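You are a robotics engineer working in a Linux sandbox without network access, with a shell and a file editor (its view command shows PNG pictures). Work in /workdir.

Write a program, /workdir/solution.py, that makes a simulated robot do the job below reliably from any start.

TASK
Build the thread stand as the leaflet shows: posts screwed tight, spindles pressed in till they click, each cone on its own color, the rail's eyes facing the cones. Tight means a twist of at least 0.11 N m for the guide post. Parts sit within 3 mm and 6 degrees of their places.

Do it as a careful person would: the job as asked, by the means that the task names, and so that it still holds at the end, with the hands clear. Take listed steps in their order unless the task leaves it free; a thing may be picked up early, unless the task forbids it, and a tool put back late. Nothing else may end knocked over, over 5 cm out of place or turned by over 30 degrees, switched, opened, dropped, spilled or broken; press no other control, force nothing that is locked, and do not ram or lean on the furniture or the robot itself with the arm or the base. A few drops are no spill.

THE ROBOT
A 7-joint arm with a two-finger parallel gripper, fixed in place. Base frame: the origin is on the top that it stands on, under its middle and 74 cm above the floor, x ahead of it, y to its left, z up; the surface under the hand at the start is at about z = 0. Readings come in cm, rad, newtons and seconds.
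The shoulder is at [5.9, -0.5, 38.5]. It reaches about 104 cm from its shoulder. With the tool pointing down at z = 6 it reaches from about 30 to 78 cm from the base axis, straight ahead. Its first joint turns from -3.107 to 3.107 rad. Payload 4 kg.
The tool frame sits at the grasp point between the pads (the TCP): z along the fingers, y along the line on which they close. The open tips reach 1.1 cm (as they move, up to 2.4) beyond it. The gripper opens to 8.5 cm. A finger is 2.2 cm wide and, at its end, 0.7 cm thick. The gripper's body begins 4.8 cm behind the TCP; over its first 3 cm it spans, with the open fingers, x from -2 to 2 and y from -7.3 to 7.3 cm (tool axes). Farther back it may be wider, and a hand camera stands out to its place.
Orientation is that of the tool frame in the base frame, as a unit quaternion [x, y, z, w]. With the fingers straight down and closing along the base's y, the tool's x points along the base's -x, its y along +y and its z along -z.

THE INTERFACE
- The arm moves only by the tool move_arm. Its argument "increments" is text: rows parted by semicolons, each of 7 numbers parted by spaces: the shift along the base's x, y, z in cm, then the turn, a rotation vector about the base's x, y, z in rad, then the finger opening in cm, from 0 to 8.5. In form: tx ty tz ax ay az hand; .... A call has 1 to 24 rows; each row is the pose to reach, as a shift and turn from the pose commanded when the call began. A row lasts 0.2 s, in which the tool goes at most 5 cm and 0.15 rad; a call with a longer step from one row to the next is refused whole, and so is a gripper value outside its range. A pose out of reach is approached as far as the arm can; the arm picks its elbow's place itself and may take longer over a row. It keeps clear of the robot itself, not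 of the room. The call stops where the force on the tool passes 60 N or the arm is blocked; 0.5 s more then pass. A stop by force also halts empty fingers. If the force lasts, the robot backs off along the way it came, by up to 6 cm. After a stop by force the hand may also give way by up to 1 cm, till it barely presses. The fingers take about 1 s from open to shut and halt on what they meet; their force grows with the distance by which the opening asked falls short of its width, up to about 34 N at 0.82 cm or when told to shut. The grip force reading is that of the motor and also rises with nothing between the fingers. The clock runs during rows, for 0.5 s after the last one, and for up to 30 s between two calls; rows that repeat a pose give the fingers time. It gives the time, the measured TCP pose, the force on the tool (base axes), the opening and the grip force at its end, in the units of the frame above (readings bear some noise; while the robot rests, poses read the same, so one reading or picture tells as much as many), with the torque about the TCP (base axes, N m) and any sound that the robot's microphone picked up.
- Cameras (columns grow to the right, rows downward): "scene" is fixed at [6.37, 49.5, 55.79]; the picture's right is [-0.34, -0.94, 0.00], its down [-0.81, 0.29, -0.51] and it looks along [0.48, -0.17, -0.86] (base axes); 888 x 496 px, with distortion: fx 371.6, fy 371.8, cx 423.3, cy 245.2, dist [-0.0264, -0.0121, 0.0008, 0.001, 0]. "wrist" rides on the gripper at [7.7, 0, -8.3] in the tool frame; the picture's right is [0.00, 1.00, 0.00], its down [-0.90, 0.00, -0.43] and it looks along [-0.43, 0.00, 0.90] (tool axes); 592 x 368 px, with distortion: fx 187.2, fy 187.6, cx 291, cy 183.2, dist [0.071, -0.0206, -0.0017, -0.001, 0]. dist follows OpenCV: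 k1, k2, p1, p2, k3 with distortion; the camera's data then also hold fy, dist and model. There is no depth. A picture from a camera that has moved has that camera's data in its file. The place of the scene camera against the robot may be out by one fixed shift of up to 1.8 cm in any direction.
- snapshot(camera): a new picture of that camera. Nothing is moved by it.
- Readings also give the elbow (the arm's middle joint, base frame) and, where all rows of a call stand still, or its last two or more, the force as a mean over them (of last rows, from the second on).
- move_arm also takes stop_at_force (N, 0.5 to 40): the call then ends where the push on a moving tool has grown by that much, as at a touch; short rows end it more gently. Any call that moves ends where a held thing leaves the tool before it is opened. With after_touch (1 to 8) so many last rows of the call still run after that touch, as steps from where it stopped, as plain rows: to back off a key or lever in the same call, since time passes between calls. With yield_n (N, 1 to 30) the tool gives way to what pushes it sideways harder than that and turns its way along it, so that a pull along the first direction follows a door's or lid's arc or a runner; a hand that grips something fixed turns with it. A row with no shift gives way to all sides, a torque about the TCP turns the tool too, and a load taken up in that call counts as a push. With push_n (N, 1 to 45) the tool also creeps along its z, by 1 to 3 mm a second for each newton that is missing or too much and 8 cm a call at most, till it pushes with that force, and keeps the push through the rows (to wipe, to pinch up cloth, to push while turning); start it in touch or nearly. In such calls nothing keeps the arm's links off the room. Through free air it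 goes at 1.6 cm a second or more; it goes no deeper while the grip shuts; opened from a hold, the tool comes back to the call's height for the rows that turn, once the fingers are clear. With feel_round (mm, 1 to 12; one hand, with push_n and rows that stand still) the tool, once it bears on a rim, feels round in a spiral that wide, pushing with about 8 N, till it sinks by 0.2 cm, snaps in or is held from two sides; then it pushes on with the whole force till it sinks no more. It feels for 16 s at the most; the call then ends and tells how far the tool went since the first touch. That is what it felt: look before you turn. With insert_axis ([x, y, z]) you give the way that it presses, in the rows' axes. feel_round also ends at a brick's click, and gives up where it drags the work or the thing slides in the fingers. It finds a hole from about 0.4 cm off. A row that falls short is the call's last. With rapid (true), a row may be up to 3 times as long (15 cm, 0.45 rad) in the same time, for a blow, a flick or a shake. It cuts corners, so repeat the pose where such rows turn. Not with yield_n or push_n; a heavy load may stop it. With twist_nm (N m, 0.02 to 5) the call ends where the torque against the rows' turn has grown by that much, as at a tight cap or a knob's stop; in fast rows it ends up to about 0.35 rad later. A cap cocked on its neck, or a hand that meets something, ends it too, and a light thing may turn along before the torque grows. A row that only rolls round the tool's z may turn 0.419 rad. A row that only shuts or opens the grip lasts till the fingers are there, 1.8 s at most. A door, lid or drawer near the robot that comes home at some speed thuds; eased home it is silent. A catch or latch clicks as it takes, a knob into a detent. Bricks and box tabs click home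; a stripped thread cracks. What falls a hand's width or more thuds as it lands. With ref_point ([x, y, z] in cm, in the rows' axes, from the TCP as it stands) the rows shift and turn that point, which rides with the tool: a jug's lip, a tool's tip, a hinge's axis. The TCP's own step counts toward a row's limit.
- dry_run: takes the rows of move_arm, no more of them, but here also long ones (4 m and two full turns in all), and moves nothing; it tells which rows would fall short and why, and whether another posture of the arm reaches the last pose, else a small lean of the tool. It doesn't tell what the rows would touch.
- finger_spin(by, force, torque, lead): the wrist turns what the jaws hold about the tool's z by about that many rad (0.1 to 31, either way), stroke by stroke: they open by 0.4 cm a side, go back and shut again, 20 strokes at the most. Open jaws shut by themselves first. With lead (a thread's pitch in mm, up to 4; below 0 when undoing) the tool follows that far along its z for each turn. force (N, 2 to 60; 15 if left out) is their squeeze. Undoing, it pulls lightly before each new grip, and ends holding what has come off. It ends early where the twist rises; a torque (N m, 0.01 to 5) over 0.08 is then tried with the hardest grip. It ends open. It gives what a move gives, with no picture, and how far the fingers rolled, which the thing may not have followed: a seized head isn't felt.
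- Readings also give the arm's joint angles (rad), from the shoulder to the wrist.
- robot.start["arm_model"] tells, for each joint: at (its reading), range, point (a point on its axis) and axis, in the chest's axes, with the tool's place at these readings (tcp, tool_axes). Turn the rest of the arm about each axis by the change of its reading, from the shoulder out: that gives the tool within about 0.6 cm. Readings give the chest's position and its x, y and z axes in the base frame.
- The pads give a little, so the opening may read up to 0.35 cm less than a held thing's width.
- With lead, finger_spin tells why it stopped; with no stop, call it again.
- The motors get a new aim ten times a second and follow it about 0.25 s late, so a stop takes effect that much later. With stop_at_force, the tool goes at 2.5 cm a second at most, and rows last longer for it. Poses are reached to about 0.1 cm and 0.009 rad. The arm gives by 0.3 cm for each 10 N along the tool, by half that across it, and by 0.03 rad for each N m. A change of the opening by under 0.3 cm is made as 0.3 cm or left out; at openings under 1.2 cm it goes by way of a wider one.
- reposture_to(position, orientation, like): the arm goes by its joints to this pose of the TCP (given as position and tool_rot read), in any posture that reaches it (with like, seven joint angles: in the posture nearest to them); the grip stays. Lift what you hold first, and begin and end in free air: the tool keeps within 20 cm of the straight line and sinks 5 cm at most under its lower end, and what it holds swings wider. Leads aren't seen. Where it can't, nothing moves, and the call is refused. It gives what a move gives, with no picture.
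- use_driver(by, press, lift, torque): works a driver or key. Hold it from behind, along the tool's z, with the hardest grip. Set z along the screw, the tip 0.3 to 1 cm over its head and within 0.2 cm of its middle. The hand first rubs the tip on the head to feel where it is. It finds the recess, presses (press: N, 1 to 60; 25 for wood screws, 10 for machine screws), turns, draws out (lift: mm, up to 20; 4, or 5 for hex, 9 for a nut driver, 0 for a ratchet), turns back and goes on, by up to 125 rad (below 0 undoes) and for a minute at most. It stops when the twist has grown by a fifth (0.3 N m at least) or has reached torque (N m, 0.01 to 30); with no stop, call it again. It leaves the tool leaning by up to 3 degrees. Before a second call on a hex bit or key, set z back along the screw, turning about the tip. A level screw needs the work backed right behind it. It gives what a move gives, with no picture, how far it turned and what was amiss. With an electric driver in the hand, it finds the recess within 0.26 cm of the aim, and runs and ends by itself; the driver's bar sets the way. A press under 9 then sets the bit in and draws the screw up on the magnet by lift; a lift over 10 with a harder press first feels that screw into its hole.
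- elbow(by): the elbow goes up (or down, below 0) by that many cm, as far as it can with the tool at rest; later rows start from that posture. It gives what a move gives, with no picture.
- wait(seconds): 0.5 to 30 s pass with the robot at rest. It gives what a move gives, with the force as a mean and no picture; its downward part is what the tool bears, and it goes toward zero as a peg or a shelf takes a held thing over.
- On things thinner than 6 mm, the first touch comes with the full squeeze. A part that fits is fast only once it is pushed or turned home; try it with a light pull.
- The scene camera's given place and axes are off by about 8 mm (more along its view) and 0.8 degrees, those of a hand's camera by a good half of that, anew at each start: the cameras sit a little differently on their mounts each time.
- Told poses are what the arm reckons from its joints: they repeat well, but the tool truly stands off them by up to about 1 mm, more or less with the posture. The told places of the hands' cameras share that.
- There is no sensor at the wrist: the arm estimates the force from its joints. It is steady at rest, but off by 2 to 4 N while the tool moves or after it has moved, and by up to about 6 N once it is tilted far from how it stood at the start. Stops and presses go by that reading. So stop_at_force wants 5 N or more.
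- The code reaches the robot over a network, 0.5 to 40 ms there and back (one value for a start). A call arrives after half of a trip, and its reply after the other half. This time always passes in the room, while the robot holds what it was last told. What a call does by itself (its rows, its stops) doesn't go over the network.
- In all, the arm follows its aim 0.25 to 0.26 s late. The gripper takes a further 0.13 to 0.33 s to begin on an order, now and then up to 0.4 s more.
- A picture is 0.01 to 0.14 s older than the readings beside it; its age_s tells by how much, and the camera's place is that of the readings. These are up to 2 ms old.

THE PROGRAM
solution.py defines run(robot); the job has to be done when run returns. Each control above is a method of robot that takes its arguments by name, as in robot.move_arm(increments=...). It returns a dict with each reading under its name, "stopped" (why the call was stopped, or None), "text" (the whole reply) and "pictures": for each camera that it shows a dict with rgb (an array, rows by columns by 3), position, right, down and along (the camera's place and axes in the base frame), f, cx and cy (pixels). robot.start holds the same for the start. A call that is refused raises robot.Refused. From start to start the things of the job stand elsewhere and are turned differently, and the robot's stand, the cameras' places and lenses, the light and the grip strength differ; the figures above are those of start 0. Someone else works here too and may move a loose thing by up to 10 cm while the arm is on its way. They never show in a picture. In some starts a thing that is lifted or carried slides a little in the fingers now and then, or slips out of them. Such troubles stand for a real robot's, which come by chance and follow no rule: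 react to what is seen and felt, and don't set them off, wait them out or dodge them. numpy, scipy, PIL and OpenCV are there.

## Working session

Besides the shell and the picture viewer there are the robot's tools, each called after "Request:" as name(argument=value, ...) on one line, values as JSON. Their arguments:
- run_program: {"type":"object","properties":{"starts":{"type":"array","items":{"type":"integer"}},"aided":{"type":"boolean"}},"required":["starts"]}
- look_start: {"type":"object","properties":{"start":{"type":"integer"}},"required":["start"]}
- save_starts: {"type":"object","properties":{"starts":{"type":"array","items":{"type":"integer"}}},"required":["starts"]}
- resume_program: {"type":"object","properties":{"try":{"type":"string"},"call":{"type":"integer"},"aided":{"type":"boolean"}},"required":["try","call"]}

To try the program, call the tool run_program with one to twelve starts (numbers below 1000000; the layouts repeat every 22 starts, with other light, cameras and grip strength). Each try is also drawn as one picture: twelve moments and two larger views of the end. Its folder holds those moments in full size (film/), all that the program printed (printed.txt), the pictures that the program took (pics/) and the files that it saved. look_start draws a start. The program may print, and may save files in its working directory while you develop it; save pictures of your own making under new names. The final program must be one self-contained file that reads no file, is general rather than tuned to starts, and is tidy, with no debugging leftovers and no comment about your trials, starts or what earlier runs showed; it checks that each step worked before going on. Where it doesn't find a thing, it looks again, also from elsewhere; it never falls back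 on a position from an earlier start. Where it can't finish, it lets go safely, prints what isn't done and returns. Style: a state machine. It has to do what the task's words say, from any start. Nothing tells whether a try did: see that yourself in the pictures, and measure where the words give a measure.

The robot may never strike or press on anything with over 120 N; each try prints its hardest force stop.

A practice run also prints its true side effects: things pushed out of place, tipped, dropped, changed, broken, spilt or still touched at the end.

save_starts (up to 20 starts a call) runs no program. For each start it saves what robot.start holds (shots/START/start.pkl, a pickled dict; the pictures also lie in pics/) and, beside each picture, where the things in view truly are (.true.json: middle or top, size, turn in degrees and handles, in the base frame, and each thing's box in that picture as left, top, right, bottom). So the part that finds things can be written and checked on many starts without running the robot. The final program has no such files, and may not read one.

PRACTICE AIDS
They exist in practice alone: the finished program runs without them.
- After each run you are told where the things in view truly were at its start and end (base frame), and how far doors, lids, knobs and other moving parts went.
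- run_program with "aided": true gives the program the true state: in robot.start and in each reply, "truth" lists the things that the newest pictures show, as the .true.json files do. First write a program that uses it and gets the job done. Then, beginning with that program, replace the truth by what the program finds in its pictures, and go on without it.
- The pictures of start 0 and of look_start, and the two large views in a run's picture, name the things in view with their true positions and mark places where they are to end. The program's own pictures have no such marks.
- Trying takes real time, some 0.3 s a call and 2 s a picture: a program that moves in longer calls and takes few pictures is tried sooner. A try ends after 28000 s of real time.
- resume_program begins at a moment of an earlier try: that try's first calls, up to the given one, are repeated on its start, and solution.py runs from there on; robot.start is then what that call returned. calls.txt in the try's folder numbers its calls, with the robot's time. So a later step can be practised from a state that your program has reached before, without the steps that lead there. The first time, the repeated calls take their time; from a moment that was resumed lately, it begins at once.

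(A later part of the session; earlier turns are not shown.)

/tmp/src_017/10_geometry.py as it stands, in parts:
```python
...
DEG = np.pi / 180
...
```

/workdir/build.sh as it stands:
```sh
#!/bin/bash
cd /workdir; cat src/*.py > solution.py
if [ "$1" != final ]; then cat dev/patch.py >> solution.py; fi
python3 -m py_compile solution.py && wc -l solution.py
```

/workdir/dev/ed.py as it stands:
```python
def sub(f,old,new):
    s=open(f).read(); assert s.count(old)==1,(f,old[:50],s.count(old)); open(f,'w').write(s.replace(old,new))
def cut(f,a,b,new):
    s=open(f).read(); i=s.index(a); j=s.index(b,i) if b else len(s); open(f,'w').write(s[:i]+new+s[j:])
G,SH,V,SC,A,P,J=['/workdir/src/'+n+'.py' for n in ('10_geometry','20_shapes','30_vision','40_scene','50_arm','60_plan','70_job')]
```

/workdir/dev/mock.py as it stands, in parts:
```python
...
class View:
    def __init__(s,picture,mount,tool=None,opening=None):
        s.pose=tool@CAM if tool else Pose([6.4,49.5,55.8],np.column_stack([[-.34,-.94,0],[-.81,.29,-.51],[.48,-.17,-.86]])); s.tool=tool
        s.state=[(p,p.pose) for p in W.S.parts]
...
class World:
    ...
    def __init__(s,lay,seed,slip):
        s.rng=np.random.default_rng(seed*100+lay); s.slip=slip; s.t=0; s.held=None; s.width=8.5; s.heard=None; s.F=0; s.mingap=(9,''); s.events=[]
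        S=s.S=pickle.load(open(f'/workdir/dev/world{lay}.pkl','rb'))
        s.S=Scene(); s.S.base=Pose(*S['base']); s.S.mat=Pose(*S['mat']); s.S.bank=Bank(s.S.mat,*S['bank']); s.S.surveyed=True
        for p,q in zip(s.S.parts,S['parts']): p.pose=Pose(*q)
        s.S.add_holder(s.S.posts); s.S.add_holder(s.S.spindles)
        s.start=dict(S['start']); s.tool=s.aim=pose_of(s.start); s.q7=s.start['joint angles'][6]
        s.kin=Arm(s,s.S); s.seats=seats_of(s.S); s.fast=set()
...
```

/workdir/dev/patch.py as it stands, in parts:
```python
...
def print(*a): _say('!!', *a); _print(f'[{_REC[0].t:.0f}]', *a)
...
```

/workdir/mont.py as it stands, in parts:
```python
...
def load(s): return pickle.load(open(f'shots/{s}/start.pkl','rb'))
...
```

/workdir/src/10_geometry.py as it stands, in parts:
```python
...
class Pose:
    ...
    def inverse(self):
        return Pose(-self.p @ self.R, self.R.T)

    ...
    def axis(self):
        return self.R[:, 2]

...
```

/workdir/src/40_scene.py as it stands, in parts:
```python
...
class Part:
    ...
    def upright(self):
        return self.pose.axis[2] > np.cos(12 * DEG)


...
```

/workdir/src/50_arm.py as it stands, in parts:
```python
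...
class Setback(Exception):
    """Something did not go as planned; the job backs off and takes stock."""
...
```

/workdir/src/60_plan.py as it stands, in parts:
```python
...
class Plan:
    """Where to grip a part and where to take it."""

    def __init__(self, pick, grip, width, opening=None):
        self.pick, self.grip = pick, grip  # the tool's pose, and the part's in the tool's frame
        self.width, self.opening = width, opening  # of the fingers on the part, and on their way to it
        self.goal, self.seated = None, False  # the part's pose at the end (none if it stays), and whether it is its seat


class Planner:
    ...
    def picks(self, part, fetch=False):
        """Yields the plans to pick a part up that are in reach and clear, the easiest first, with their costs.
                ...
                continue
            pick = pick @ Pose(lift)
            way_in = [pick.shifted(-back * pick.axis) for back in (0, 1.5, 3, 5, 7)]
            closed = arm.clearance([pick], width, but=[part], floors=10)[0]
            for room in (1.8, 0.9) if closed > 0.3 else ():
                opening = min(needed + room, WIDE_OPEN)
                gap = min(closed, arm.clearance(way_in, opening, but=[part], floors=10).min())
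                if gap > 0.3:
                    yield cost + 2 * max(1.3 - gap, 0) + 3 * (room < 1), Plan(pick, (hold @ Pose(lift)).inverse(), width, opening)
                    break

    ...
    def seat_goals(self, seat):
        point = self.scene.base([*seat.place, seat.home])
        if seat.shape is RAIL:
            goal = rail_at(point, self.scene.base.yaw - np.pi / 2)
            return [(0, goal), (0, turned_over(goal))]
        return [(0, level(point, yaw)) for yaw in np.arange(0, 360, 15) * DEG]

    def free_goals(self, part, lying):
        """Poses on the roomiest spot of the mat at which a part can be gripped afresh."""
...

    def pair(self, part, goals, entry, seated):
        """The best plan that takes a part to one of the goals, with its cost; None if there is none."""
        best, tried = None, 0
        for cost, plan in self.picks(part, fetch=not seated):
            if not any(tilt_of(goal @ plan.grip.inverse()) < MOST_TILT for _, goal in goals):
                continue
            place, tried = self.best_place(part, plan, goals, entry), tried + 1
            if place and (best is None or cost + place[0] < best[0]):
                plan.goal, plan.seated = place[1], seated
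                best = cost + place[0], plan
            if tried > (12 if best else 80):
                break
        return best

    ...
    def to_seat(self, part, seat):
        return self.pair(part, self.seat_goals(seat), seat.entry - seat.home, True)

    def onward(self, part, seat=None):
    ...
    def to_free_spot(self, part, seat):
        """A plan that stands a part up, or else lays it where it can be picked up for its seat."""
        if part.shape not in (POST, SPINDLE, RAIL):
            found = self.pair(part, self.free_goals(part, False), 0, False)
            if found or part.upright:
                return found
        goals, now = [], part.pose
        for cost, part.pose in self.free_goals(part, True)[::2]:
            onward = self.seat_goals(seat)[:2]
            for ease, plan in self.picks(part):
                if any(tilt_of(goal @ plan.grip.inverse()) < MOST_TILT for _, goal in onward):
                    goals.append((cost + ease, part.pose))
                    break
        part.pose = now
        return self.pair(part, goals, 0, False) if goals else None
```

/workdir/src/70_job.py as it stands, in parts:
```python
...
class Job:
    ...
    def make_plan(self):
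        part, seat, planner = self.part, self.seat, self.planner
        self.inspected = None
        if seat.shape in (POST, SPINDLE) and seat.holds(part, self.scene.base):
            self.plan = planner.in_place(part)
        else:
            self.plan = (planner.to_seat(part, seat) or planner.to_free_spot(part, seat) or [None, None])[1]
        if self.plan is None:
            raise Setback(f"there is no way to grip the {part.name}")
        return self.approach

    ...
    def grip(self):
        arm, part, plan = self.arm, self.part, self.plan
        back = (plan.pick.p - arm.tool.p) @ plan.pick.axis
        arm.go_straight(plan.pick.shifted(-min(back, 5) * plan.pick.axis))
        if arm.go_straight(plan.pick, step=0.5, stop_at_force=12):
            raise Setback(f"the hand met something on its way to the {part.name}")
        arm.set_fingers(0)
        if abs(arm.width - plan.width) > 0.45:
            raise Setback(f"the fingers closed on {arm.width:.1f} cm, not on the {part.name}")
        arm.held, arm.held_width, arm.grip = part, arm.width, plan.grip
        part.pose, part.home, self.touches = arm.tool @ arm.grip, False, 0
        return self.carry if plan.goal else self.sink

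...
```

```bash
cd /workdir; python3 - <<'E'
exec(open('/workdir/dev/ed.py').read())
sub(P,"""    def __init__(self, pick, grip, width, opening=None):
        self.pick, self.grip = pick, grip  # the tool's pose, and the part's in the tool's frame
        self.width, self.opening = width, opening  # of the fingers on the part, and on their way to it
""","""    def __init__(self, pick, grip, width, askew=0.0, opening=None):
        self.pick, self.grip = pick, grip  # the tool's pose, and the part's in the tool's frame
        self.width, self.askew = width, askew  # of the fingers on the part, and how much more if it stays askew
        self.opening = opening  # on their way to it
""")
sub(P,"""                    yield cost + 2 * max(1.3 - gap, 0) + 3 * (room < 1), Plan(pick, (hold @ Pose(lift)).inverse(), width, opening)
""","""                    plan = Plan(pick, (hold @ Pose(lift)).inverse(), width, needed - width, opening)
                    yield cost + 2 * max(1.3 - gap, 0) + 3 * (room < 1), plan
""")
sub(P,"""    def pair(self, part, goals, entry, seated):
        \"\"\"The best plan that takes a part to one of the goals, with its cost; None if there is none.\"\"\"
        best, tried = None, 0
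        for cost, plan in self.picks(part, fetch=not seated):""","""    def pair(self, part, goals, entry=0.0, fetch=False):
        \"\"\"The best plan that takes a part to one of the goals; None if there is none.\"\"\"
        best, least, tried = None, np.inf, 0
        for cost, plan in self.picks(part, fetch):""")
sub(P,"""            if place and (best is None or cost + place[0] < best[0]):
                plan.goal, plan.seated = place[1], seated
                best = cost + place[0], plan
""","""            if place and cost + place[0] < least:
                best, least, plan.goal = plan, cost + place[0], place[1]
""")
sub(P,"""        return self.pair(part, self.seat_goals(seat), seat.entry - seat.home, True)
""","""        plan = self.pair(part, self.seat_goals(seat), seat.entry - seat.home)
        if plan:
            plan.seated = True
        return plan
""")
sub(P,"""            found = self.pair(part, self.free_goals(part, False), 0, False)
            if found or part.upright:
                return found""","""            plan = self.pair(part, self.free_goals(part, False), fetch=part.upright)
            if plan or part.upright:
                return plan""")
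sub(P,"""        return self.pair(part, goals, 0, False) if goals else None""","""        return self.pair(part, goals, fetch=True) if goals else None""")
sub(J,"""(planner.to_seat(part, seat) or planner.to_free_spot(part, seat) or [None, None])[1]""","""planner.to_seat(part, seat) or planner.to_free_spot(part, seat)""")
sub(J,"""        if abs(arm.width - plan.width) > 0.45:
            raise Setback(f"the fingers closed on {arm.width:.1f} cm, not on the {part.name}")
        arm.held, arm.held_width, arm.grip = part, arm.width, plan.grip
""","""        if not -0.45 < arm.width - plan.width < 0.45 + plan.askew:
            raise Setback(f"the fingers closed on {arm.width:.1f} cm, not on the {part.name}")
        arm.held, arm.held_width = part, arm.width
        arm.grip = plan.grip if arm.width - plan.width < 0.45 else arm.tool.inverse() @ part.pose
""")
E
grep -n "to_seat\|to_free_spot\|\[1\]" dev/drops.py; export OMP_NUM_THREADS=1; python3 dev/mock.py 2,17,1,15 0 0 | cut -c1-220
```

```text
11:if _a[1]!='-':
12:  for k in map(int,_a[1].split(',')):
17:            r='seat' if P.to_seat(p,seat) else 'free' if P.to_free_spot(p,seat) else 'drag' if hasattr(P,'dislodge') and P.dislodge(p) else 'NOPAIR' if any(P.picks(p,True)) else 'NOPICK'
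--- layout 2 seed 0
guide@181 guide@320 spind@343 spind@368 spind@392 pink@414 yello@436 blue@461 real 4s cpu 4s calls 197 robot 467 {'snapshot': 0, 'dry_run': 0, 'move_arm': 0, 'finger_spin': 0}
  File "/workdir/src/60_plan.py", line 93, in picks
    for cost, hold, width in self.grips(part, fetch):
                             ~~~~~~~~~~^^^^^^^^^^^^^
  File "/workdir/src/60_plan.py", line 77, in grips
    heights = {POST: [12.8, 10, 7.5] + fetch * [5, 2.5], SPINDLE: [5.95, 5.0] + fetch * [2.3, 7.4],
                                       ~~~~~~^~~~~~~~~~
TypeError: can't multiply sequence by non-int of type 'numpy.bool'

RESULT 2 0 FAIL 2 the pincushion in the brass ring gap (0.56, 'spindle', 117) []
--- layout 17 seed 0
guide@180 guide@322 spind@345 spind@372 spind@396 pink@419 yello@446 blue@472 real 4s cpu 9s calls 202 robot 480 {'snapshot': 0, 'dry_run': 0, 'move_arm': 0, 'finger_spin': 0}
  File "/workdir/src/60_plan.py", line 93, in picks
    for cost, hold, width in self.grips(part, fetch):
                             ~~~~~~~~~~^^^^^^^^^^^^^
  File "/workdir/src/60_plan.py", line 77, in grips
    heights = {POST: [12.8, 10, 7.5] + fetch * [5, 2.5], SPINDLE: [5.95, 5.0] + fetch * [2.3, 7.4],
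                                       ~~~~~~^~~~~~~~~~
TypeError: can't multiply sequence by non-int of type 'numpy.bool'

RESULT 17 0 FAIL 2 the pincushion in the brass ring gap (0.56, 'spindle', 140) []
--- layout 1 seed 0
guide@180 guide@319 spind@342 spind@367 spind@391 real 3s cpu 11s calls 148 robot 397 {'snapshot': 0, 'dry_run': 0, 'move_arm': 0, 'finger_spin': 0}
  File "/workdir/src/60_plan.py", line 93, in picks
    for cost, hold, width in self.grips(part, fetch):
                             ~~~~~~~~~~^^^^^^^^^^^^^
  File "/workdir/src/60_plan.py", line 77, in grips
    heights = {POST: [12.8, 10, 7.5] + fetch * [5, 2.5], SPINDLE: [5.95, 5.0] + fetch * [2.3, 7.4],
                                       ~~~~~~^~~~~~~~~~
TypeError: can't multiply sequence by non-int of type 'numpy.bool'

RESULT 1 0 FAIL 5 the pink cone on its spindle gap (0.54, 'spindle', 96) []
--- layout 15 seed 0
guide@180 guide@319 spind@341 spind@362 spind@388 pink@410 yello@435 blue@458 pincu@477 rail@527 [531] The thread stand is built.
real 5s cpu 16s calls 265 robot 531 {'snapshot': 0, 'dry_run': 0, 'move_arm': 1, 'finger_spin': 0}
RESULT 15 0 OK gap (0.12, 'ground', 243) []
```

```bash
cd /workdir; python3 - <<'E'
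exec(open('/workdir/dev/ed.py').read())
sub(SC,"return self.pose.axis[2] > np.cos(12 * DEG)","return bool(self.pose.axis[2] > np.cos(12 * DEG))")
E
export OMP_NUM_THREADS=1; python3 dev/mock.py 2,17,1 0 0 | cut -c1-220 > /tmp/m0.txt & python3 dev/mock.py all 1 0.25 > /tmp/m1.txt 2>&1; wait; cat /tmp/m0.txt; grep -v "^guide\|^real" /tmp/m1.txt | grep "RESULT\|File\|Error" | cut -c1-330
```

```text
--- layout 2 seed 0
guide@181 guide@320 spind@343 spind@368 spind@392 pink@414 yello@436 blue@461 pincu@514 rail@540 [544] The thread stand is built.
real 8s cpu 8s calls 275 robot 544 {'snapshot': 0, 'dry_run': 0, 'move_arm': 1, 'finger_spin': 0}
RESULT 2 0 OK gap (0.13, 'ground', 211) []
--- layout 17 seed 0
guide@180 guide@322 spind@345 spind@372 spind@396 pink@419 yello@446 blue@472 pincu@527 rail@552 [556] The thread stand is built.
real 9s cpu 17s calls 280 robot 556 {'snapshot': 0, 'dry_run': 0, 'move_arm': 1, 'finger_spin': 0}
RESULT 17 0 OK gap (0.12, 'ground', 216) []
--- layout 1 seed 0
guide@180 guide@319 spind@342 spind@367 spind@391 pink@457 yello@486 blue@511 pincu@531 rail@555 [559] The thread stand is built.
real 9s cpu 26s calls 279 robot 559 {'snapshot': 0, 'dry_run': 0, 'move_arm': 1, 'finger_spin': 0}
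RESULT 1 0 OK gap (0.18, 'ground', 162) []
RESULT 0 1 OK gap (0.04, 'ground', 170) ['slip spindle lying z3.4', 'slip pink cone lying z3.6']
RESULT 1 1 OK gap (0.1, 'ground', 332) ['slip guide post lying z2.2', 'slip guide post lying z4.8', 'slip spindle lying z3.4', 'slip spindle lying z2.0']
RESULT 2 1 OK gap (0.04, 'ground', 279) ['slip yellow cone up z6.0', 'slip yellow cone lying z3.6', 'slip pincushion lying z3.5', 'slip rail lying z2.0']
RESULT 8 1 OK gap (0.08, 'ground', 165) ['slip spindle lying z4.6', 'slip blue cone lying z3.6']
RESULT 12 1 OK gap (-0.19, 'spindle', 153) ['slip spindle lying z4.6', 'slip spindle lying z2.0', 'slip spindle lying z4.6', 'OUT OF REACH 173 -2.5', 'OUT OF REACH 174 -2.5', 'slip spindle lying z4.6', 'OUT OF REACH 194 -0.7', 'OUT OF REACH 195 -0.7', 'slip spindle lying z2.0', 'slip pink cone up z8.6', 'slip blue cone up z8.6',
RESULT 15 1 OK gap (0.06, 'ground', 368) ['slip spindle lying z2.0', 'slip yellow cone lying z3.6', 'slip rail lying z2.0']
RESULT 17 1 OK gap (0.1, 'ground', 322) ['slip guide post lying z2.2', 'slip spindle lying z2.0', 'slip pink cone lying z3.6', 'slip pincushion lying z3.5']
RESULT 18 1 OK gap (0.13, 'ground', 244) ['slip blue cone up z4.7']
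RESULT 23 1 OK gap (0.21, 'ground', 215) ['slip guide post lying z4.8', 'slip pink cone up z6.0']
RESULT 26 1 OK gap (0.11, 'ground', 95) ['slip guide post lying z2.2', 'slip pink cone up z6.0', 'slip yellow cone up z6.0', 'slip yellow cone up z8.6']
RESULT 31 1 OK gap (0.22, 'ground', 252) ['slip blue cone lying z3.6']
RESULT 33 1 OK gap (0.13, 'ground', 362) ['slip guide post lying z4.8', 'slip pink cone lying z3.6', 'slip yellow cone lying z3.6', 'slip yellow cone lying z6.2', 'slip yellow cone lying z3.6', 'slip yellow cone up z6.0', 'slip pincushion up z3.4']
```

```bash
cd /workdir; ./build.sh
```

```text
1857 solution.py
```

Request:
run_program(starts=[0,2,5,1,11,15,17,6], aided=true)

```text
start 0: the program ran to its end; ended at 757 s after 326 calls; force stops 0; side effects: none; picture: runs/018_start0/film.png
truly, at the start (base frame, cm): thread stand base middle [35.4, 42.1, 3.2], turned -37.0 degrees; quilting cone middle [33.7, 74.4, 6.0], turned -74.0 degrees; quilting cone middle [13.0, 56.8, 6.0], turned 27.0 degrees; quilting cone middle [7.6, 66.3, 6.0], turned 170.0 degrees; thread guide rail middle [57.1, 48.8, 2.0], turned -81.0 degrees; round pincushion middle [13.6, 75.7, 3.4], turned -57.0 degrees; cone spindle middle [63.4, 36.7, 5.6], turned -44.0 degrees; cone spindle middle [58.2, 31.2, 5.6], turned -44.0 degrees; cone spindle middle [53.1, 25.8, 5.6], turned -44.0 degrees; guide post middle [65.8, 26.1, 9.3], turned -44.0 degrees; guide post middle [59.6, 19.6, 9.3], turned -44.0 degrees; red cloth weight middle [26.5, -14.2, 5.0], turned -45.0 degrees
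truly, at the end (base frame, cm): thread stand base middle [35.4, 42.1, 3.2], turned -37.0 degrees; quilting cone middle [24.7, 46.9, 8.6], turned -90.0 degrees; quilting cone middle [31.3, 42.0, 8.6], turned -18.0 degrees; quilting cone middle [37.8, 37.1, 8.6], turned 129.0 degrees; thread guide rail middle [34.8, 46.7, 19.1], turned -37.0 degrees; round pincushion middle [44.5, 32.8, 6.0], turned -146.0 degrees; guide post middle [43.6, 41.6, 11.9], turned -13.0 degrees; guide post middle [27.2, 53.7, 11.9], turned 5.0 degrees; thread stand project board middle [41.2, 49.6, 1.4], turned 136.0 degrees; thread stand leaflet middle [14.3, 29.1, 13.3], turned 132.0 degrees
guide@232 guide@398 [414] carry: the spindle slipped out of the fingers
spind@455 spind@488 spind@604 pink@633 yello@658 blue@689 pincu@717 rail@751 [756] The thread stand is built.
real 3033s cpu 69s calls 326 robot 756 {'snapshot': 67, 'dry_run': 89, 'move_arm': 1428, 'finger_spin': 1283}

start 2: the program ran to its end; ended at 820 s after 471 calls; force stops 0; side effects: none; picture: runs/018_start2/film.png
truly, at the start (base frame, cm): thread stand base middle [48.3, 36.3, 3.2], turned 134.0 degrees; quilting cone middle [30.8, 57.1, 6.0], turned 16.0 degrees; quilting cone middle [49.6, 66.6, 6.0], turned -63.0 degrees; quilting cone middle [40.2, 64.9, 6.0], turned 132.0 degrees; thread guide rail middle [64.2, 39.9, 2.0], turned 115.0 degrees; round pincushion middle [24.1, 79.1, 2.2], turned -130.0 degrees; cone spindle middle [73.3, 25.8, 5.6], turned -46.0 degrees; cone spindle middle [68.0, 20.6, 5.6], turned -46.0 degrees; cone spindle middle [62.6, 15.3, 5.6], turned -46.0 degrees; guide post middle [75.3, 15.2, 9.3], turned -46.0 degrees; guide post middle [68.9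, 8.9, 9.3], turned -46.0 degrees; thread stand leaflet middle [26.3, 19.5, 13.3], turned 133.0 degrees; thread stand project board middle [51.5, 39.5, 1.4], turned 134.0 degrees
truly, at the end (base frame, cm): thread stand base middle [48.3, 36.3, 3.2], turned 134.0 degrees; quilting cone middle [58.2, 29.8, 8.6], turned -15.0 degrees; quilting cone middle [52.5, 35.7, 8.6], turned -92.0 degrees; quilting cone middle [46.6, 41.5, 8.6], turned -154.0 degrees; thread guide rail middle [64.2, 39.9, 2.0], turned 115.0 degrees; round pincushion middle [24.1, 79.1, 2.2], turned -130.0 degrees; guide post middle [40.3, 38.1, 11.9], turned 0.0 degrees; guide post middle [54.5, 23.5, 11.9], turned -29.0 degrees; thread stand project board middle [51.5, 39.5, 1.4], turned 134.0 degrees; thread stand leaflet middle [26.3, 19.5, 13.3], turned 133.0 degrees
guide@231 guide@379 spind@404 spind@431 spind@457 pink@484 yello@509 blue@537 [820] Not done: the pincushion in the brass ring; the rail on the posts' pins
real 3001s cpu 111s calls 471 robot 820 {'snapshot': 117, 'dry_run': 208, 'move_arm': 1236, 'finger_spin': 1235}

start 5: the program ran to its end; ended at 1158 s after 767 calls; force stops 0; side effects: stand spindle2 on the floor; picture: runs/018_start5/film.png
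truly, at the start (base frame, cm): thread stand base middle [40.4, 43.0, 3.2], turned 135.0 degrees; quilting cone middle [21.9, 84.9, 6.0], turned -129.0 degrees; quilting cone middle [19.2, 48.0, 6.0], turned 109.0 degrees; quilting cone middle [36.1, 72.3, 6.0], turned -151.0 degrees; thread guide rail middle [51.8, 54.2, 2.0], turned 135.0 degrees; round pincushion middle [44.6, 70.8, 3.4], turned 144.0 degrees; cone spindle middle [65.4, 32.6, 5.6], turned -45.0 degrees; cone spindle middle [60.1, 27.3, 5.6], turned -45.0 degrees; cone spindle middle [54.7, 22.0, 5.6], turned -45.0 degrees; guide post middle [67.5, 22.0, 9.3], turned -45.0 degrees; guide post middle [61.0, 15.6, 9.3], turned -45.0 degrees; thread stand leaflet middle [14.4, 28.8, 13.3], turned 129.0 degrees
truly, at the end (base frame, cm): thread stand base middle [40.2, 43.0, 3.2], turned 134.0 degrees; quilting cone middle [21.9, 84.9, 6.0], turned -129.0 degrees; quilting cone middle [19.2, 48.0, 6.0], turned 109.0 degrees; quilting cone middle [36.1, 72.3, 6.0], turned -151.0 degrees; thread guide rail middle [51.8, 54.3, 2.0], turned 135.0 degrees; round pincushion middle [44.6, 70.9, 3.4], turned 144.0 degrees; cone spindle middle [44.3, 42.4, 6.8], turned -29.0 degrees; cone spindle middle [50.0, 36.5, 6.8], turned -31.0 degrees; guide post middle [32.2, 44.8, 11.9], turned 135.0 degrees; guide post middle [46.4, 30.2, 11.9], turned -30.0 degrees; thread stand project board middle [43.6, 46.2, 1.4], turned 135.0 degrees; thread stand leaflet middle [14.4, 28.8, 13.3], turned 129.0 degrees
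guide@213 [226] carry: the guide post slipped out of the fingers
[311] the guide post is not in its seat
[345] the guide post has slid in the fingers, or the base has moved
[362] the guide post is not in its seat
[378] the guide post is not where it was
[389] the guide post is not where it was
[399] the guide post is not where it was
[409] the guide post is not where it was
[419] the guide post is not where it was
[429] the guide post is not where it was
[439] the guide post is not where it was
guide@608 [623] carry: the spindle slipped out of the fingers
spind@698 [702] another part is not where it was
[748] another part is not where it was
[794] another part is not where it was
spind@861 [865] the spindle is not where it was
[870] make_plan: there is no way to grip the spindle
[929] the spindle is not where it was
[934] make_plan: there is no way to grip the spindle
[961] the spindle is not where it was
[1013] the spindle is not where it was
[1018] make_plan: there is no way to grip the spindle
[1042] the spindle is not where it was
[1052] make_plan: there is no way to grip the spindle
[1067] the spindle is not where it was
[1072] make_plan: there is no way to grip the spindle
[1091] the spindle is not where it was
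[1141] the spindle is not where it was
[1146] make_plan: there is no way to grip the spindle
[1158] Not done: a spindle pressed into the blue ring; the pink cone on its spindle; the yellow cone on its spindle; the blue cone on its spindle; the pincushion in the brass ring; the rail on the posts' pins
real 4261s cpu 200s calls 767 robot 1158 {'snapshot': 182, 'dry_run': 243, 'move_arm': 2311, 'finger_spin': 1163, 'elbow': 66}

start 1: the program ran to its end; ended at 627 s after 723 calls; force stops 0; side effects: none; picture: runs/018_start1/film.png
truly, at the start (base frame, cm): thread stand base middle [37.4, 40.5, 3.2], turned 135.0 degrees; quilting cone middle [1.7, 77.0, 2.2], turned 31.0 degrees; quilting cone middle [9.7, 60.2, 6.0], turned -157.0 degrees; quilting cone middle [32.9, 73.3, 6.0], turned 85.0 degrees; thread guide rail middle [48.7, 51.9, 2.0], turned 135.0 degrees; round pincushion middle [20.2, 80.4, 3.4], turned 100.0 degrees; cone spindle middle [62.5, 30.4, 5.6], turned -45.0 degrees; cone spindle middle [57.3, 25.1, 5.6], turned -45.0 degrees; cone spindle middle [52.0, 19.7, 5.6], turned -45.0 degrees; guide post middle [64.7, 19.8, 9.3], turned -45.0 degrees; guide post middle [58.4, 13.4, 9.3], turned -45.0 degrees
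truly, at the end (base frame, cm): thread stand base middle [37.4, 40.5, 3.2], turned 135.0 degrees; quilting cone middle [22.0, 61.8, 3.5], turned -133.0 degrees; quilting cone middle [9.7, 60.2, 6.0], turned -157.0 degrees; quilting cone middle [32.9, 73.3, 6.0], turned 85.0 degrees; thread guide rail middle [48.7, 51.9, 2.0], turned 135.0 degrees; round pincushion middle [20.2, 80.4, 3.4], turned 100.0 degrees; thread stand project board middle [40.6, 43.7, 1.4], turned 135.0 degrees; thread stand leaflet middle [12.2, 23.1, 13.3], turned 125.0 degrees
guide@214 guide@361 spind@387 spind@413 spind@441 [492] approach: there is no free way for the hand
[504] approach: there is no free way for the hand
[516] approach: there is no free way for the hand
[527] approach: there is no free way for the hand
[540] approach: there is no free way for the hand
[551] approach: there is no free way for the hand
[562] approach: there is no free way for the hand
[573] approach: there is no free way for the hand
[584] approach: there is no free way for the hand
[595] approach: there is no free way for the hand
[606] approach: there is no free way for the hand
[618] approach: there is no free way for the hand
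[627] Not done: the pink cone on its spindle; the yellow cone on its spindle; the blue cone on its spindle; the pincushion in the brass ring; the rail on the posts' pins
real 3278s cpu 75s calls 723 robot 627 {'snapshot': 64, 'dry_run': 1146, 'move_arm': 846, 'finger_spin': 1053}

start 11: the program ran to its end; ended at 663 s after 772 calls; force stops 0; side effects: none; picture: runs/018_start11/film.png
truly, at the start (base frame, cm): thread stand base middle [47.3, 31.6, 3.2], turned 122.0 degrees; quilting cone middle [27.3, 70.5, 6.0], turned 61.0 degrees; quilting cone middle [23.4, 45.1, 6.0], turned -7.0 degrees; quilting cone middle [12.2, 73.9, 2.2], turned 37.0 degrees; thread guide rail middle [55.6, 45.1, 2.0], turned 135.0 degrees; round pincushion middle [36.4, 73.0, 3.4], turned 73.0 degrees; cone spindle middle [69.6, 23.7, 5.6], turned -45.0 degrees; cone spindle middle [64.3, 18.3, 5.6], turned -45.0 degrees; cone spindle middle [59.0, 13.0, 5.6], turned -45.0 degrees; guide post middle [71.8, 13.1, 9.3], turned -45.0 degrees; guide post middle [65.4, 6.7, 9.3], turned -45.0 degrees; thread stand leaflet middle [26.5, 14.0, 13.3], turned 135.0 degrees
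truly, at the end (base frame, cm): thread stand base middle [47.3, 31.6, 3.2], turned 122.0 degrees; quilting cone middle [14.6, 58.0, 3.5], turned -90.0 degrees; thread guide rail middle [55.7, 45.1, 2.0], turned 135.0 degrees; round pincushion middle [36.4, 73.0, 3.4], turned 73.0 degrees; thread stand project board middle [47.6, 37.0, 1.4], turned 135.0 degrees
guide@214 guide@353 spind@383 spind@408 spind@433 [439] the pink cone is not where it was
pink@471 yello@500 [546] approach: there is no free way for the hand
[556] approach: there is no free way for the hand
[566] approach: there is no free way for the hand
[576] approach: there is no free way for the hand
[586] approach: there is no free way for the hand
[596] approach: there is no free way for the hand
[606] approach: there is no free way for the hand
[616] approach: there is no free way for the hand
[626] approach: there is no free way for the hand
[636] approach: there is no free way for the hand
[645] approach: there is no free way for the hand
[655] approach: there is no free way for the hand
[663] Not done: the blue cone on its spindle; the pincushion in the brass ring; the rail on the posts' pins
real 3429s cpu 77s calls 772 robot 663 {'snapshot': 70, 'dry_run': 1114, 'move_arm': 1045, 'finger_spin': 1030}

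start 15: the program ran to its end; ended at 693 s after 392 calls; force stops 0; side effects: none; picture: runs/018_start15/film.png
truly, at the start (base frame, cm): thread stand base middle [46.1, 40.0, 3.2], turned 122.0 degrees; quilting cone middle [30.5, 66.2, 6.0], turned -156.0 degrees; quilting cone middle [19.6, 48.0, 6.0], turned -173.0 degrees; quilting cone middle [34.0, 80.7, 6.0], turned -126.0 degrees; thread guide rail middle [49.5, 61.6, 2.0], turned -46.0 degrees; round pincushion middle [13.3, 63.6, 3.4], turned -163.0 degrees; cone spindle middle [67.5, 30.8, 5.6], turned -45.0 degrees; cone spindle middle [62.2, 25.5, 5.6], turned -45.0 degrees; cone spindle middle [56.9, 20.2, 5.6], turned -45.0 degrees; guide post middle [69.6, 20.2, 9.3], turned -45.0 degrees; guide post middle [63.3, 13.8, 9.3], turned -45.0 degrees; red cloth weight middle [30.0, -17.7, 5.0], turned -45.0 degrees; folded baby t-shirt middle [27.7, -20.0, 3.0], turned -44.0 degrees; thread stand leaflet middle [16.8, 26.9, 13.3], turned 134.0 degrees
truly, at the end (base frame, cm): thread stand base middle [46.1, 40.0, 3.2], turned 122.0 degrees; quilting cone middle [54.4, 31.6, 8.6], turned 174.0 degrees; quilting cone middle [49.9, 38.5, 8.6], turned 157.0 degrees; quilting cone middle [45.5, 45.6, 8.6], turned -81.0 degrees; thread guide rail middle [44.9, 35.4, 19.1], turned 122.0 degrees; round pincushion middle [40.9, 52.0, 6.0], turned 167.0 degrees; cone spindle middle [54.4, 31.7, 6.8], turned -30.0 degrees; guide post middle [38.6, 43.5, 11.9], turned -10.0 degrees; guide post middle [49.5, 26.2, 11.9], turned -30.0 degrees; thread stand project board middle [45.6, 44.2, 1.4], turned 135.0 degrees; thread stand leaflet middle [16.8, 26.9, 13.3], turned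 134.0 degrees
guide@212 [226] carry: the guide post slipped out of the fingers
[250] the guide post has slid in the fingers, or the base has moved
guide@398 spind@422 spind@448 spind@474 pink@499 yello@528 blue@558 [565] the pincushion is not where it was
pincu@595 [637] carry: there is no free way for the hand
rail@680 guide@688 [693] The thread stand is built.
real 2812s cpu 70s calls 392 robot 693 {'snapshot': 78, 'dry_run': 147, 'move_arm': 1252, 'finger_spin': 1162, 'elbow': 9}

start 17: the program ran to its end; ended at 696 s after 333 calls; force stops 0; side effects: none; picture: runs/018_start17/film.png
truly, at the start (base frame, cm): thread stand base middle [43.3, 37.1, 3.2], turned 148.0 degrees; quilting cone middle [28.9, 74.8, 6.0], turned 70.0 degrees; quilting cone middle [17.1, 53.5, 6.0], turned -26.0 degrees; quilting cone middle [42.3, 69.7, 6.0], turned -125.0 degrees; thread guide rail middle [61.3, 49.3, 2.0], turned 150.0 degrees; round pincushion middle [14.5, 80.6, 2.2], turned -133.0 degrees; cone spindle middle [67.5, 30.8, 5.6], turned -45.0 degrees; cone spindle middle [62.2, 25.5, 5.6], turned -45.0 degrees; cone spindle middle [56.9, 20.2, 5.6], turned -45.0 degrees; guide post middle [69.6, 20.2, 9.3], turned -45.0 degrees; guide post middle [63.3, 13.8, 9.3], turned -45.0 degrees; thread stand project board middle [45.6, 44.2, 1.4], turned 135.0 degrees; thread stand leaflet middle [18.4, 23.3, 13.3], turned 139.0 degrees
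truly, at the end (base frame, cm): thread stand base middle [43.3, 37.0, 3.2], turned 148.0 degrees; quilting cone middle [54.5, 32.9, 8.6], turned -25.0 degrees; quilting cone middle [47.4, 37.5, 8.6], turned -56.0 degrees; quilting cone middle [40.4, 41.9, 8.6], turned -50.0 degrees; thread guide rail middle [44.2, 32.4, 19.1], turned 148.0 degrees; round pincushion middle [33.6, 45.6, 6.0], turned 114.0 degrees; guide post middle [35.0, 36.9, 11.9], turned 0.0 degrees; guide post middle [52.3, 26.0, 11.9], turned -27.0 degrees; thread stand project board middle [45.6, 44.2, 1.4], turned 135.0 degrees; thread stand leaflet middle [18.4, 23.3, 13.3], turned 139.0 degrees
guide@214 guide@364 spind@392 spind@421 spind@448 pink@477 yello@508 blue@537 [555] the pincushion is not where it was
[570] the pincushion is not where it was
pincu@640 [660] carry: the rail slipped out of the fingers
rail@691 [696] The thread stand is built.
real 2773s cpu 77s calls 333 robot 696 {'snapshot': 76, 'dry_run': 84, 'move_arm': 1251, 'finger_spin': 1183, 'elbow': 3}

start 6: the program ran to its end; ended at 641 s after 249 calls; force stops 0; side effects: none; picture: runs/018_start6/film.png
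truly, at the start (base frame, cm): thread stand base middle [42.8, 38.2, 3.2], turned -41.0 degrees; quilting cone middle [17.9, 52.1, 6.0], turned -163.0 degrees; quilting cone middle [24.6, 60.5, 6.0], turned 70.0 degrees; quilting cone middle [40.3, 59.1, 6.0], turned 38.0 degrees; thread guide rail middle [58.2, 48.8, 2.0], turned 106.0 degrees; round pincushion middle [24.7, 75.1, 3.4], turned -166.0 degrees; cone spindle middle [67.5, 30.8, 5.6], turned -45.0 degrees; cone spindle middle [62.2, 25.5, 5.6], turned -45.0 degrees; cone spindle middle [56.9, 20.2, 5.6], turned -45.0 degrees; guide post middle [69.6, 20.2, 9.3], turned -45.0 degrees; guide post middle [63.3, 13.8, 9.3], turned -45.0 degrees; thread stand leaflet middle [16.8, 25.9, 13.3], turned 142.0 degrees; thread stand project board middle [45.6, 44.2, 1.4], turned 135.0 degrees
truly, at the end (base frame, cm): thread stand base middle [42.9, 38.2, 3.2], turned -41.0 degrees; quilting cone middle [32.6, 43.9, 8.6], turned -178.0 degrees; quilting cone middle [38.7, 38.6, 8.6], turned 10.0 degrees; quilting cone middle [44.9, 33.2, 8.6], turned 22.0 degrees; thread guide rail middle [42.6, 43.1, 19.1], turned -41.0 degrees; round pincushion middle [51.2, 28.3, 6.0], turned 60.0 degrees; guide post middle [35.7, 50.5, 11.9], turned 3.0 degrees; guide post middle [51.0, 37.1, 11.9], turned -13.0 degrees; thread stand project board middle [45.6, 44.2, 1.4], turned 135.0 degrees; thread stand leaflet middle [16.8, 25.9, 13.3], turned 142.0 degrees
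guide@223 guide@378 spind@419 spind@456 spind@489 pink@513 yello@539 blue@565 pincu@597 rail@636 [641] The thread stand is built.
real 2712s cpu 54s calls 249 robot 641 {'snapshot': 55, 'dry_run': 68, 'move_arm': 1203, 'finger_spin': 1248}
```

```bash
cd /workdir; ls runs/018_start1; n=$(grep -n "t=441" runs/018_start1/trace.txt | head -1 | cut -d: -f1); tail -n +$n runs/018_start1/trace.txt | cut -c1-260 | awk '!/dry/ || c++<6' | head -70
```

```text
calls.txt
film
film.png
log.pkl
pics
printed.txt
solution.py
trace.txt
== verify #140 t=441 spindle q=[-0.1  1.5  0.1  0.8 -0.3]
   base True [41.53 39.92  3.88] 135.22 [ 0.03 -0.03 -0.02]
   measure #140 spindle q=0.79 at [35.71 45.73  6.79] err [ 0.01 -0.07 -0.01] tilt 0.2/0
   seated True off [ 0.02 -0.02]
== choose #140 t=441 spindle q=[-0.1  1.5  0.1  0.8 -0.3]
== accept #140 t=441 spindle q=[-0.1  1.5  0.1  0.8 -0.3]
== choose #140 t=441 spindle q=[-0.1  1.5  0.1  0.8 -0.3]
== inspect #140 t=441 pink cone q=[-0.1  1.5  0.1  0.8 -0.3]
   base False [41.53 39.92  3.88] 135.22 [ 0.03 -0.03 -0.02]
   measure #149 pink cone q=0.84 at [ 1.68 76.96  2.27] err [-0.02 -0.04  0.07] tilt 94.2/94 yaw 134.3/31.0
== choose #149 t=452 pink cone q=[ 0.1  1.6  1.3  0.3 -1.8]
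== make_plan #149 t=452 pink cone q=[ 0.1  1.6  1.3  0.3 -1.8]
   plan roll 46 tilt 20 hold [0.  0.4 6.3] -> seated False [18.02 64.38  3.94] roll -113 tilt 20
== approach #149 t=452 pink cone q=[ 0.1  1.6  1.3  0.3 -1.8]
   base False [41.53 39.92  3.88] 135.22 [ 0.03 -0.03 -0.02]
   measure #153 pink cone q=0.76 at [ 1.76 76.98  2.29] err [ 0.06 -0.02  0.09] tilt 94.2/94 yaw 133.9/31.0
== grip #153 t=461 pink cone q=[-1.2  0.7  1.   1.1  0.5]
   #155 move_a {'stop_a': 12} [0.55, 78.08, 2.57] F [0.1, -0.3, 1.1] w 6.45   
== carry #156 t=467 pink cone q=[-1.1  0.5  1.   1.1  0.6]
== put_down #160 t=478 pink cone q=[-0.4  0.9  0.7  1.3 -2.3]
   held #161 q=0.59 slid [ 0.09  0.1  -0.02] [ 0.99 -1.76  0.04] at [22.05 61.8   5.43] err [-0.05 -0.1   0.13] tilt 95.9/94 yaw -29.6/-131.0
   #163 move_a {'stop_a': 7} [23.4, 61.12, 3.94] F [4.0, -0.5, 0.7] w 4.56 stopped in row 10: the force on the tool changed by as much   
== inspect #165 t=485 pink cone q=[-0.4  0.8  0.7  1.4 -2.3]
   base False [41.53 39.92  3.88] 135.22 [ 0.03 -0.03 -0.02]
   measure #174 pink cone q=0.84 at [22.06 61.7   3.56] err [ 0.06 -0.1   0.06] tilt 94.3/94 yaw -30.1/-133.0
== choose #174 t=490 pink cone q=[-0.7  1.1  0.5  1.1 -2.2]
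== make_plan #174 t=490 pink cone q=[-0.7  1.1  0.5  1.1 -2.2]
   plan roll 96 tilt 44 hold [0.   0.37 6.3 ] -> seated True [47.36 34.14  3.88] roll -38 tilt 50
== approach #174 t=490 pink cone q=[-0.7  1.1  0.5  1.1 -2.2]
   #176 dry would fall short: row 23, 24 (row 23: joint 7 at its end (1 is at the shoulder); short by 0.1 cm and 1.134 rad; another posture of the arm reaches the last pose
   #177 dry would fall short: row 21, 22, 23, 24 (row 21: joint 7 at its end (1 is at the shoulder); short by 0.0 cm and 1.326 rad; another posture of the arm reaches the l
   #178 dry would fall short: row 24 (row 24: joint 7 at its end (1 is at the shoulder); short by 0.1 cm and 1.134 rad; another posture of the arm reaches the last pose)
   #179 dry would fall short: row 22, 23, 24 (row 22: joint 7 at its end (1 is at the shoulder); short by 0.1 cm and 1.222 rad; another posture of the arm reaches the last 
   #180 dry would fall short: row 21, 22, 23, 24 (row 21: joint 7 at its end (1 is at the shoulder); short by 0.0 cm and 1.326 rad; another posture of the arm reaches the l
   #181 dry would fall short: row 22, 23, 24 (row 22: joint 6, 7 at its end (1 is at the shoulder); short by 0.2 cm and 1.204 rad; another posture of the arm reaches the la
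!! approach: there is no free way for the hand
== recover #208 t=492 pink cone q=[-0.7  1.1  0.5  1.1 -2.2]
== let_down #208 t=492 pink cone q=[-0.7  1.1  0.5  1.1 -2.2]
== inspect #210 t=496 pink cone q=[-0.7  1.1  0.4  1.1 -2.2]
   base False [41.53 39.92  3.88] 135.22 [ 0.03 -0.03 -0.02]
   measure #219 pink cone q=0.83 at [22.   61.7   3.54] err [-0.   -0.1   0.04] tilt 94.3/94 yaw -29.9/-133.0
== choose #219 t=501 pink cone q=[-0.7  1.1  0.5  1.1 -2.2]
== make_plan #219 t=501 pink cone q=[-0.7  1.1  0.5  1.1 -2.2]
   plan roll 96 tilt 44 hold [0.   0.35 6.3 ] -> seated True [47.36 34.14  3.88] roll -38 tilt 50
== approach #219 t=501 pink cone q=[-0.7  1.1  0.5  1.1 -2.2]
!! approach: there is no free way for the hand
== recover #253 t=504 pink cone q=[-0.7  1.1  0.5  1.1 -2.2]
== let_down #253 t=504 pink cone q=[-0.7  1.1  0.5  1.1 -2.2]
== inspect #255 t=507 pink cone q=[-0.7  1.1  0.5  1.1 -2.2]
   base False [41.53 39.92  3.88] 135.22 [ 0.03 -0.03 -0.02]
   measure #264 pink cone q=0.84 at [22.04 61.71  3.55] err [ 0.04 -0.09  0.05] tilt 94.3/94 yaw -29.9/-133.0
== choose #264 t=513 pink cone q=[-0.7  1.1  0.5  1.1 -2.2]
== make_plan #264 t=513 pink cone q=[-0.7  1.1  0.5  1.1 -2.2]
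   plan roll 96 tilt 44 hold [0.   0.35 6.3 ] -> seated True [47.36 34.14  3.88] roll -38 tilt 50
== approach #264 t=513 pink cone q=[-0.7  1.1  0.5  1.1 -2.2]
!! approach: there is no free way for the hand
== recover #298 t=516 pink cone q=[-0.7  1.1  0.5  1.1 -2.2]
== let_down #298 t=516 pink cone q=[-0.7  1.1  0.5  1.1 -2.2]
== inspect #300 t=520 pink cone q=[-0.7  1.1  0.5  1.1 -2.2]
   base False [41.53 39.92  3.88] 135.22 [ 0.03 -0.03 -0.02]
   measure #309 pink cone q=0.81 at [22.04 61.75  3.56] err [ 0.04 -0.05  0.06] tilt 94.4/94 yaw -29.7/-133.0
== choose #309 t=525 pink cone q=[-0.7  1.1  0.5  1.1 -2.2]
== make_plan #309 t=525 pink cone q=[-0.7  1.1  0.5  1.1 -2.2]
   plan roll 96 tilt 44 hold [0.   0.34 6.3 ] -> seated True [47.36 34.14  3.88] roll -38 tilt 50
== approach #309 t=525 pink cone q=[-0.7  1.1  0.5  1.1 -2.2]
!! approach: there is no free way for the hand
== recover #343 t=527 pink cone q=[-0.7  1.1  0.5  1.1 -2.2]
== let_down #343 t=527 pink cone q=[-0.7  1.1  0.5  1.1 -2.2]
== inspect #345 t=531 pink cone q=[-0.7  1.1  0.5  1.1 -2.2]
   base False [41.53 39.92  3.88] 135.22 [ 0.03 -0.03 -0.02]
```

```bash
cd /workdir; n=$(grep -n "t=500" runs/018_start11/trace.txt | head -1 | cut -d: -f1); tail -n +$n runs/018_start11/trace.txt | cut -c1-260 | awk '!/dry/ || c++<6' | head -50
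```

```text
== verify #191 t=500 yellow cone q=[ 0.1  1.5 -0.1  0.9 -0.8]
   base True [51.06 30.22  3.89] 122.17 [-0.11  0.08 -0.01]
   measure #191 yellow cone q=0.75 at [51.04 30.13  8.6 ] err [-0.16  0.03  0.  ] tilt 0.0/0
   seated True off [-0.06  0.06]
== choose #191 t=500 yellow cone q=[ 0.1  1.5 -0.1  0.9 -0.8]
== accept #191 t=500 yellow cone q=[ 0.1  1.5 -0.1  0.9 -0.8]
== choose #191 t=500 yellow cone q=[ 0.1  1.5 -0.1  0.9 -0.8]
== inspect #191 t=500 blue cone q=[ 0.1  1.5 -0.1  0.9 -0.8]
   base False [51.06 30.22  3.89] 122.17 [-0.11  0.08 -0.01]
   measure #201 blue cone q=0.89 at [12.04 73.96  2.27] err [-0.16  0.06  0.07] tilt 94.3/94 yaw 126.7/37.0
== choose #201 t=512 blue cone q=[ 0.2  1.9  0.5 -0.2 -0.6]
== make_plan #201 t=512 blue cone q=[ 0.2  1.9  0.5 -0.2 -0.6]
   plan roll 36 tilt 16 hold [0.21 0.78 4.7 ] -> seated False [10.23 58.08  3.94] roll -80 tilt 16
== approach #201 t=512 blue cone q=[ 0.2  1.9  0.5 -0.2 -0.6]
   base False [51.06 30.22  3.89] 122.17 [-0.11  0.08 -0.01]
   measure #205 blue cone q=0.87 at [12.02 73.97  2.26] err [-0.18  0.07  0.06] tilt 94.1/94 yaw 126.6/37.0
== grip #205 t=520 blue cone q=[-0.5  0.6  0.7  1.2  0.4]
   #207 move_a {'stop_a': 12} [11.73, 73.78, 3.01] F [0.2, -0.6, 0.7] w 6.62   
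== carry #208 t=525 blue cone q=[-0.4  0.5  0.8  1.2  0.4]
== put_down #212 t=532 blue cone q=[-0.3  0.8  0.3  1.3 -1.5]
   held #213 q=0.87 slid [-0.25 -0.04  0.03] [-0.47  0.16  0.12] at [14.62 58.1   5.41] err [-0.08  0.1   0.01] tilt 94.2/94 yaw 0.0/-90.0
   #215 move_a {'stop_a': 7} [14.83, 58.26, 4.35] F [0.2, -1.2, 1.2] w 4.61 stopped in row 11: the force on the tool changed by as much   
== inspect #217 t=539 blue cone q=[-0.3  0.8  0.3  1.4 -1.5]
   base False [51.06 30.22  3.89] 122.17 [-0.11  0.08 -0.01]
   measure #226 blue cone q=0.89 at [14.48 58.11  3.56] err [-0.12  0.11  0.06] tilt 94.4/94 yaw -0.3/-90.0
== choose #226 t=544 blue cone q=[-0.3  1.4  0.1  0.9 -1.9]
== make_plan #226 t=544 blue cone q=[-0.3  1.4  0.1  0.9 -1.9]
   plan roll 126 tilt 46 hold [-0.26  0.97  6.3 ] -> seated True [46.69 37.17  3.89] roll 44 tilt 50
== approach #226 t=544 blue cone q=[-0.3  1.4  0.1  0.9 -1.9]
   #228 dry would fall short: row 21, 22, 23, 24 (row 21: joint 7 at its end (1 is at the shoulder); short by 0.2 cm and 0.559 rad; another posture of the arm reaches the l
   #229 dry would fall short: row 19, 20, 21, 22, 23, 24 (row 19: joint 7 at its end (1 is at the shoulder); short by 0.2 cm and 0.75 rad; another posture of the arm reache
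   #230 dry would fall short: row 21, 22, 23, 24 (row 21: joint 7 at its end (1 is at the shoulder); short by 0.2 cm and 0.559 rad; another posture of the arm reaches the l
   #231 dry would fall short: row 19, 20, 21, 22, 23, 24 (row 19: joint 7 at its end (1 is at the shoulder); short by 0.2 cm and 0.768 rad; another posture of the arm reach
   #232 dry would fall short: row 18, 19, 20, 21, 22, 23, 24 (row 18: joint 7 at its end (1 is at the shoulder); short by 0.0 cm and 0.82 rad; another posture of the arm re
   #233 dry would fall short: row 19, 20, 21, 22, 23, 24 (row 19: joint 7 at its end (1 is at the shoulder); short by 0.2 cm and 0.75 rad; another posture of the arm reache
!! approach: there is no free way for the hand
== recover #260 t=546 blue cone q=[-0.3  1.4  0.1  0.9 -1.9]
== let_down #260 t=546 blue cone q=[-0.3  1.4  0.1  0.9 -1.9]
== inspect #262 t=549 blue cone q=[-0.3  1.3  0.1  0.9 -1.9]
   base False [51.06 30.22  3.89] 122.17 [-0.11  0.08 -0.01]
   measure #271 blue cone q=0.91 at [14.5  58.12  3.56] err [-0.1   0.12  0.06] tilt 94.5/94 yaw -0.3/-90.0
== choose #271 t=554 blue cone q=[-0.3  1.4  0.1  0.9 -1.9]
== make_plan #271 t=554 blue cone q=[-0.3  1.4  0.1  0.9 -1.9]
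   plan roll 126 tilt 46 hold [-0.26  0.96  6.3 ] -> seated True [46.69 37.17  3.89] roll 44 tilt 50
== approach #271 t=554 blue cone q=[-0.3  1.4  0.1  0.9 -1.9]
!! approach: there is no free way for the hand
== recover #305 t=556 blue cone q=[-0.3  1.4  0.1  0.9 -1.9]
== let_down #305 t=556 blue cone q=[-0.3  1.4  0.1  0.9 -1.9]
== inspect #307 t=558 blue cone q=[-0.3  1.4  0.1  0.9 -1.9]
   base False [51.06 30.22  3.89] 122.17 [-0.11  0.08 -0.01]
```

```bash
cd /workdir; python3 - <<'E'
import pickle,numpy as np
L=pickle.load(open('runs/018_start1/log.pkl','rb'))
m=L[0][2]['arm_model']
for k,v in m.items(): print(k,v)
print(L[0][2]['chest position'],L[0][2]['chest axes'])
print(L[176][2]['text']); print(L[181][2]['text'])
for i in range(140,176):
    r=L[i][2]
    if isinstance(r,dict) and 'joint angles' in r: print(i,L[i][0],r['joint angles'],r['elbow'],r['position'])
E
```

```text
at [-0.3927, 0.71175, -1.05819, 1.4858, 0.62989, 1.31214, 2.4185]
range [[-3.05433, 3.05433], [-2.19911, 2.19911], [-3.05433, 3.05433], [0.03491, 2.53073], [-3.05433, 3.05433], [-2.04204, 2.04204], [-3.05433, 3.05433]]
point [[6.0, 0.0, -12.83], [5.79, -0.5, 0.0], [18.25, -6.34, 15.93], [30.67, -11.15, 32.23], [45.52, 2.62, 27.28], [53.19, 9.41, 24.58], [53.2, 9.42, 7.83]]
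axis [[0.0, 0.0, 1.0], [0.3827, 0.9239, 0.0], [-0.6034, 0.25, -0.7572], [-0.4219, 0.7057, 0.5692], [-0.7254, -0.6394, 0.255], [-0.6613, 0.7501, -0.0006], [-0.001, -0.0001, 1.0]]
slides [False, False, False, False, False, False, False]
tcp [53.21, 9.43, -6.37]
tool_axes [[-1.0, 0.0006, -0.001], [0.0006, 1.0, 0.0001], [0.001, 0.0001, -1.0]]
[-0.01, 0.0, 38.48] [[1.0, 0.0, 0.0], [0.0, 1.0, 0.0], [0.0, 0.0, 1.0]]
would fall short: row 23, 24 (row 23: joint 7 at its end (1 is at the shoulder); short by 0.1 cm and 1.134 rad; another posture of the arm reaches the last pose)
would fall short: row 22, 23, 24 (row 22: joint 6, 7 at its end (1 is at the shoulder); short by 0.2 cm and 1.204 rad; another posture of the arm reaches the last pose)
142 move_arm [0.915, 0.841, -0.134, 1.473, 0.134, 0.84, -0.305] [25.48, 24.52, 66.6] [35.52, 45.56, 14.61]
144 move_arm [1.648, 1.073, -0.131, 0.89, 0.246, 1.009, -0.581] [3.68, 36.91, 58.71] [-0.28, 71.42, 16.63]
148 move_arm [1.909, 0.92, 0.106, 1.621, 1.281, 0.281, -1.834] [-4.6, 31.79, 63.98] [-2.02, 66.43, 12.99]
150 move_arm [1.909, 0.92, 0.106, 1.621, 1.281, 0.281, -1.834] [-4.6, 31.79, 63.98] [-2.01, 66.43, 12.99]
152 move_arm [1.257, 1.461, -1.168, 0.682, 1.007, 1.108, 0.513] [19.79, 39.41, 43.6] [2.43, 76.21, 10.03]
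154 move_arm [1.288, 1.508, -1.15, 0.632, 1.007, 1.082, 0.524] [18.6, 40.02, 41.69] [1.81, 76.89, 7.21]
155 move_arm [1.36, 1.595, -1.138, 0.496, 0.993, 1.061, 0.59] [15.71, 40.89, 38.1] [0.55, 78.08, 2.57]
156 move_arm [1.358, 1.593, -1.138, 0.496, 0.993, 1.061, 0.588] [15.8, 40.88, 38.09] [0.6, 78.08, 2.6]
157 move_arm [1.351, 1.56, -1.133, 0.515, 0.983, 1.079, 0.576] [16.11, 40.9, 39.5] [0.63, 78.09, 4.67]
159 move_arm [0.867, 1.127, -0.752, 1.518, 1.25, 0.616, -0.841] [30.99, 28.41, 56.91] [23.46, 61.19, 8.16]
160 move_arm [1.309, 1.293, -0.393, 0.867, 0.744, 1.255, -2.304] [17.0, 38.9, 50.29] [23.44, 61.11, 5.66]
162 move_arm [1.328, 1.304, -0.38, 0.838, 0.744, 1.29, -2.307] [16.3, 39.2, 49.8] [23.36, 61.04, 5.8]
163 move_arm [1.323, 1.339, -0.393, 0.826, 0.766, 1.272, -2.318] [16.6, 39.5, 48.41] [23.4, 61.12, 3.94]
164 move_arm [1.323, 1.337, -0.393, 0.831, 0.766, 1.271, -2.321] [16.59, 39.5, 48.51] [23.36, 61.03, 3.94]
165 move_arm [1.353, 1.276, -0.398, 0.805, 0.735, 1.351, -2.302] [15.31, 39.11, 50.9] [21.72, 61.84, 8.62]
167 move_arm [1.351, 1.276, -0.398, 0.805, 0.735, 1.351, -2.302] [15.31, 39.11, 50.9] [21.74, 61.84, 8.62]
169 move_arm [1.37, 1.203, -0.454, 0.611, 0.595, 1.522, -2.292] [14.41, 38.3, 53.89] [17.34, 65.18, 18.0]
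173 move_arm [0.913, 1.028, -0.7, 1.121, 0.456, 1.07, -2.161] [28.38, 27.9, 60.61] [22.49, 61.37, 19.18]
175 move_arm [0.915, 1.028, -0.7, 1.119, 0.456, 1.07, -2.161] [28.39, 28.01, 60.51] [22.46, 61.38, 19.13]
```

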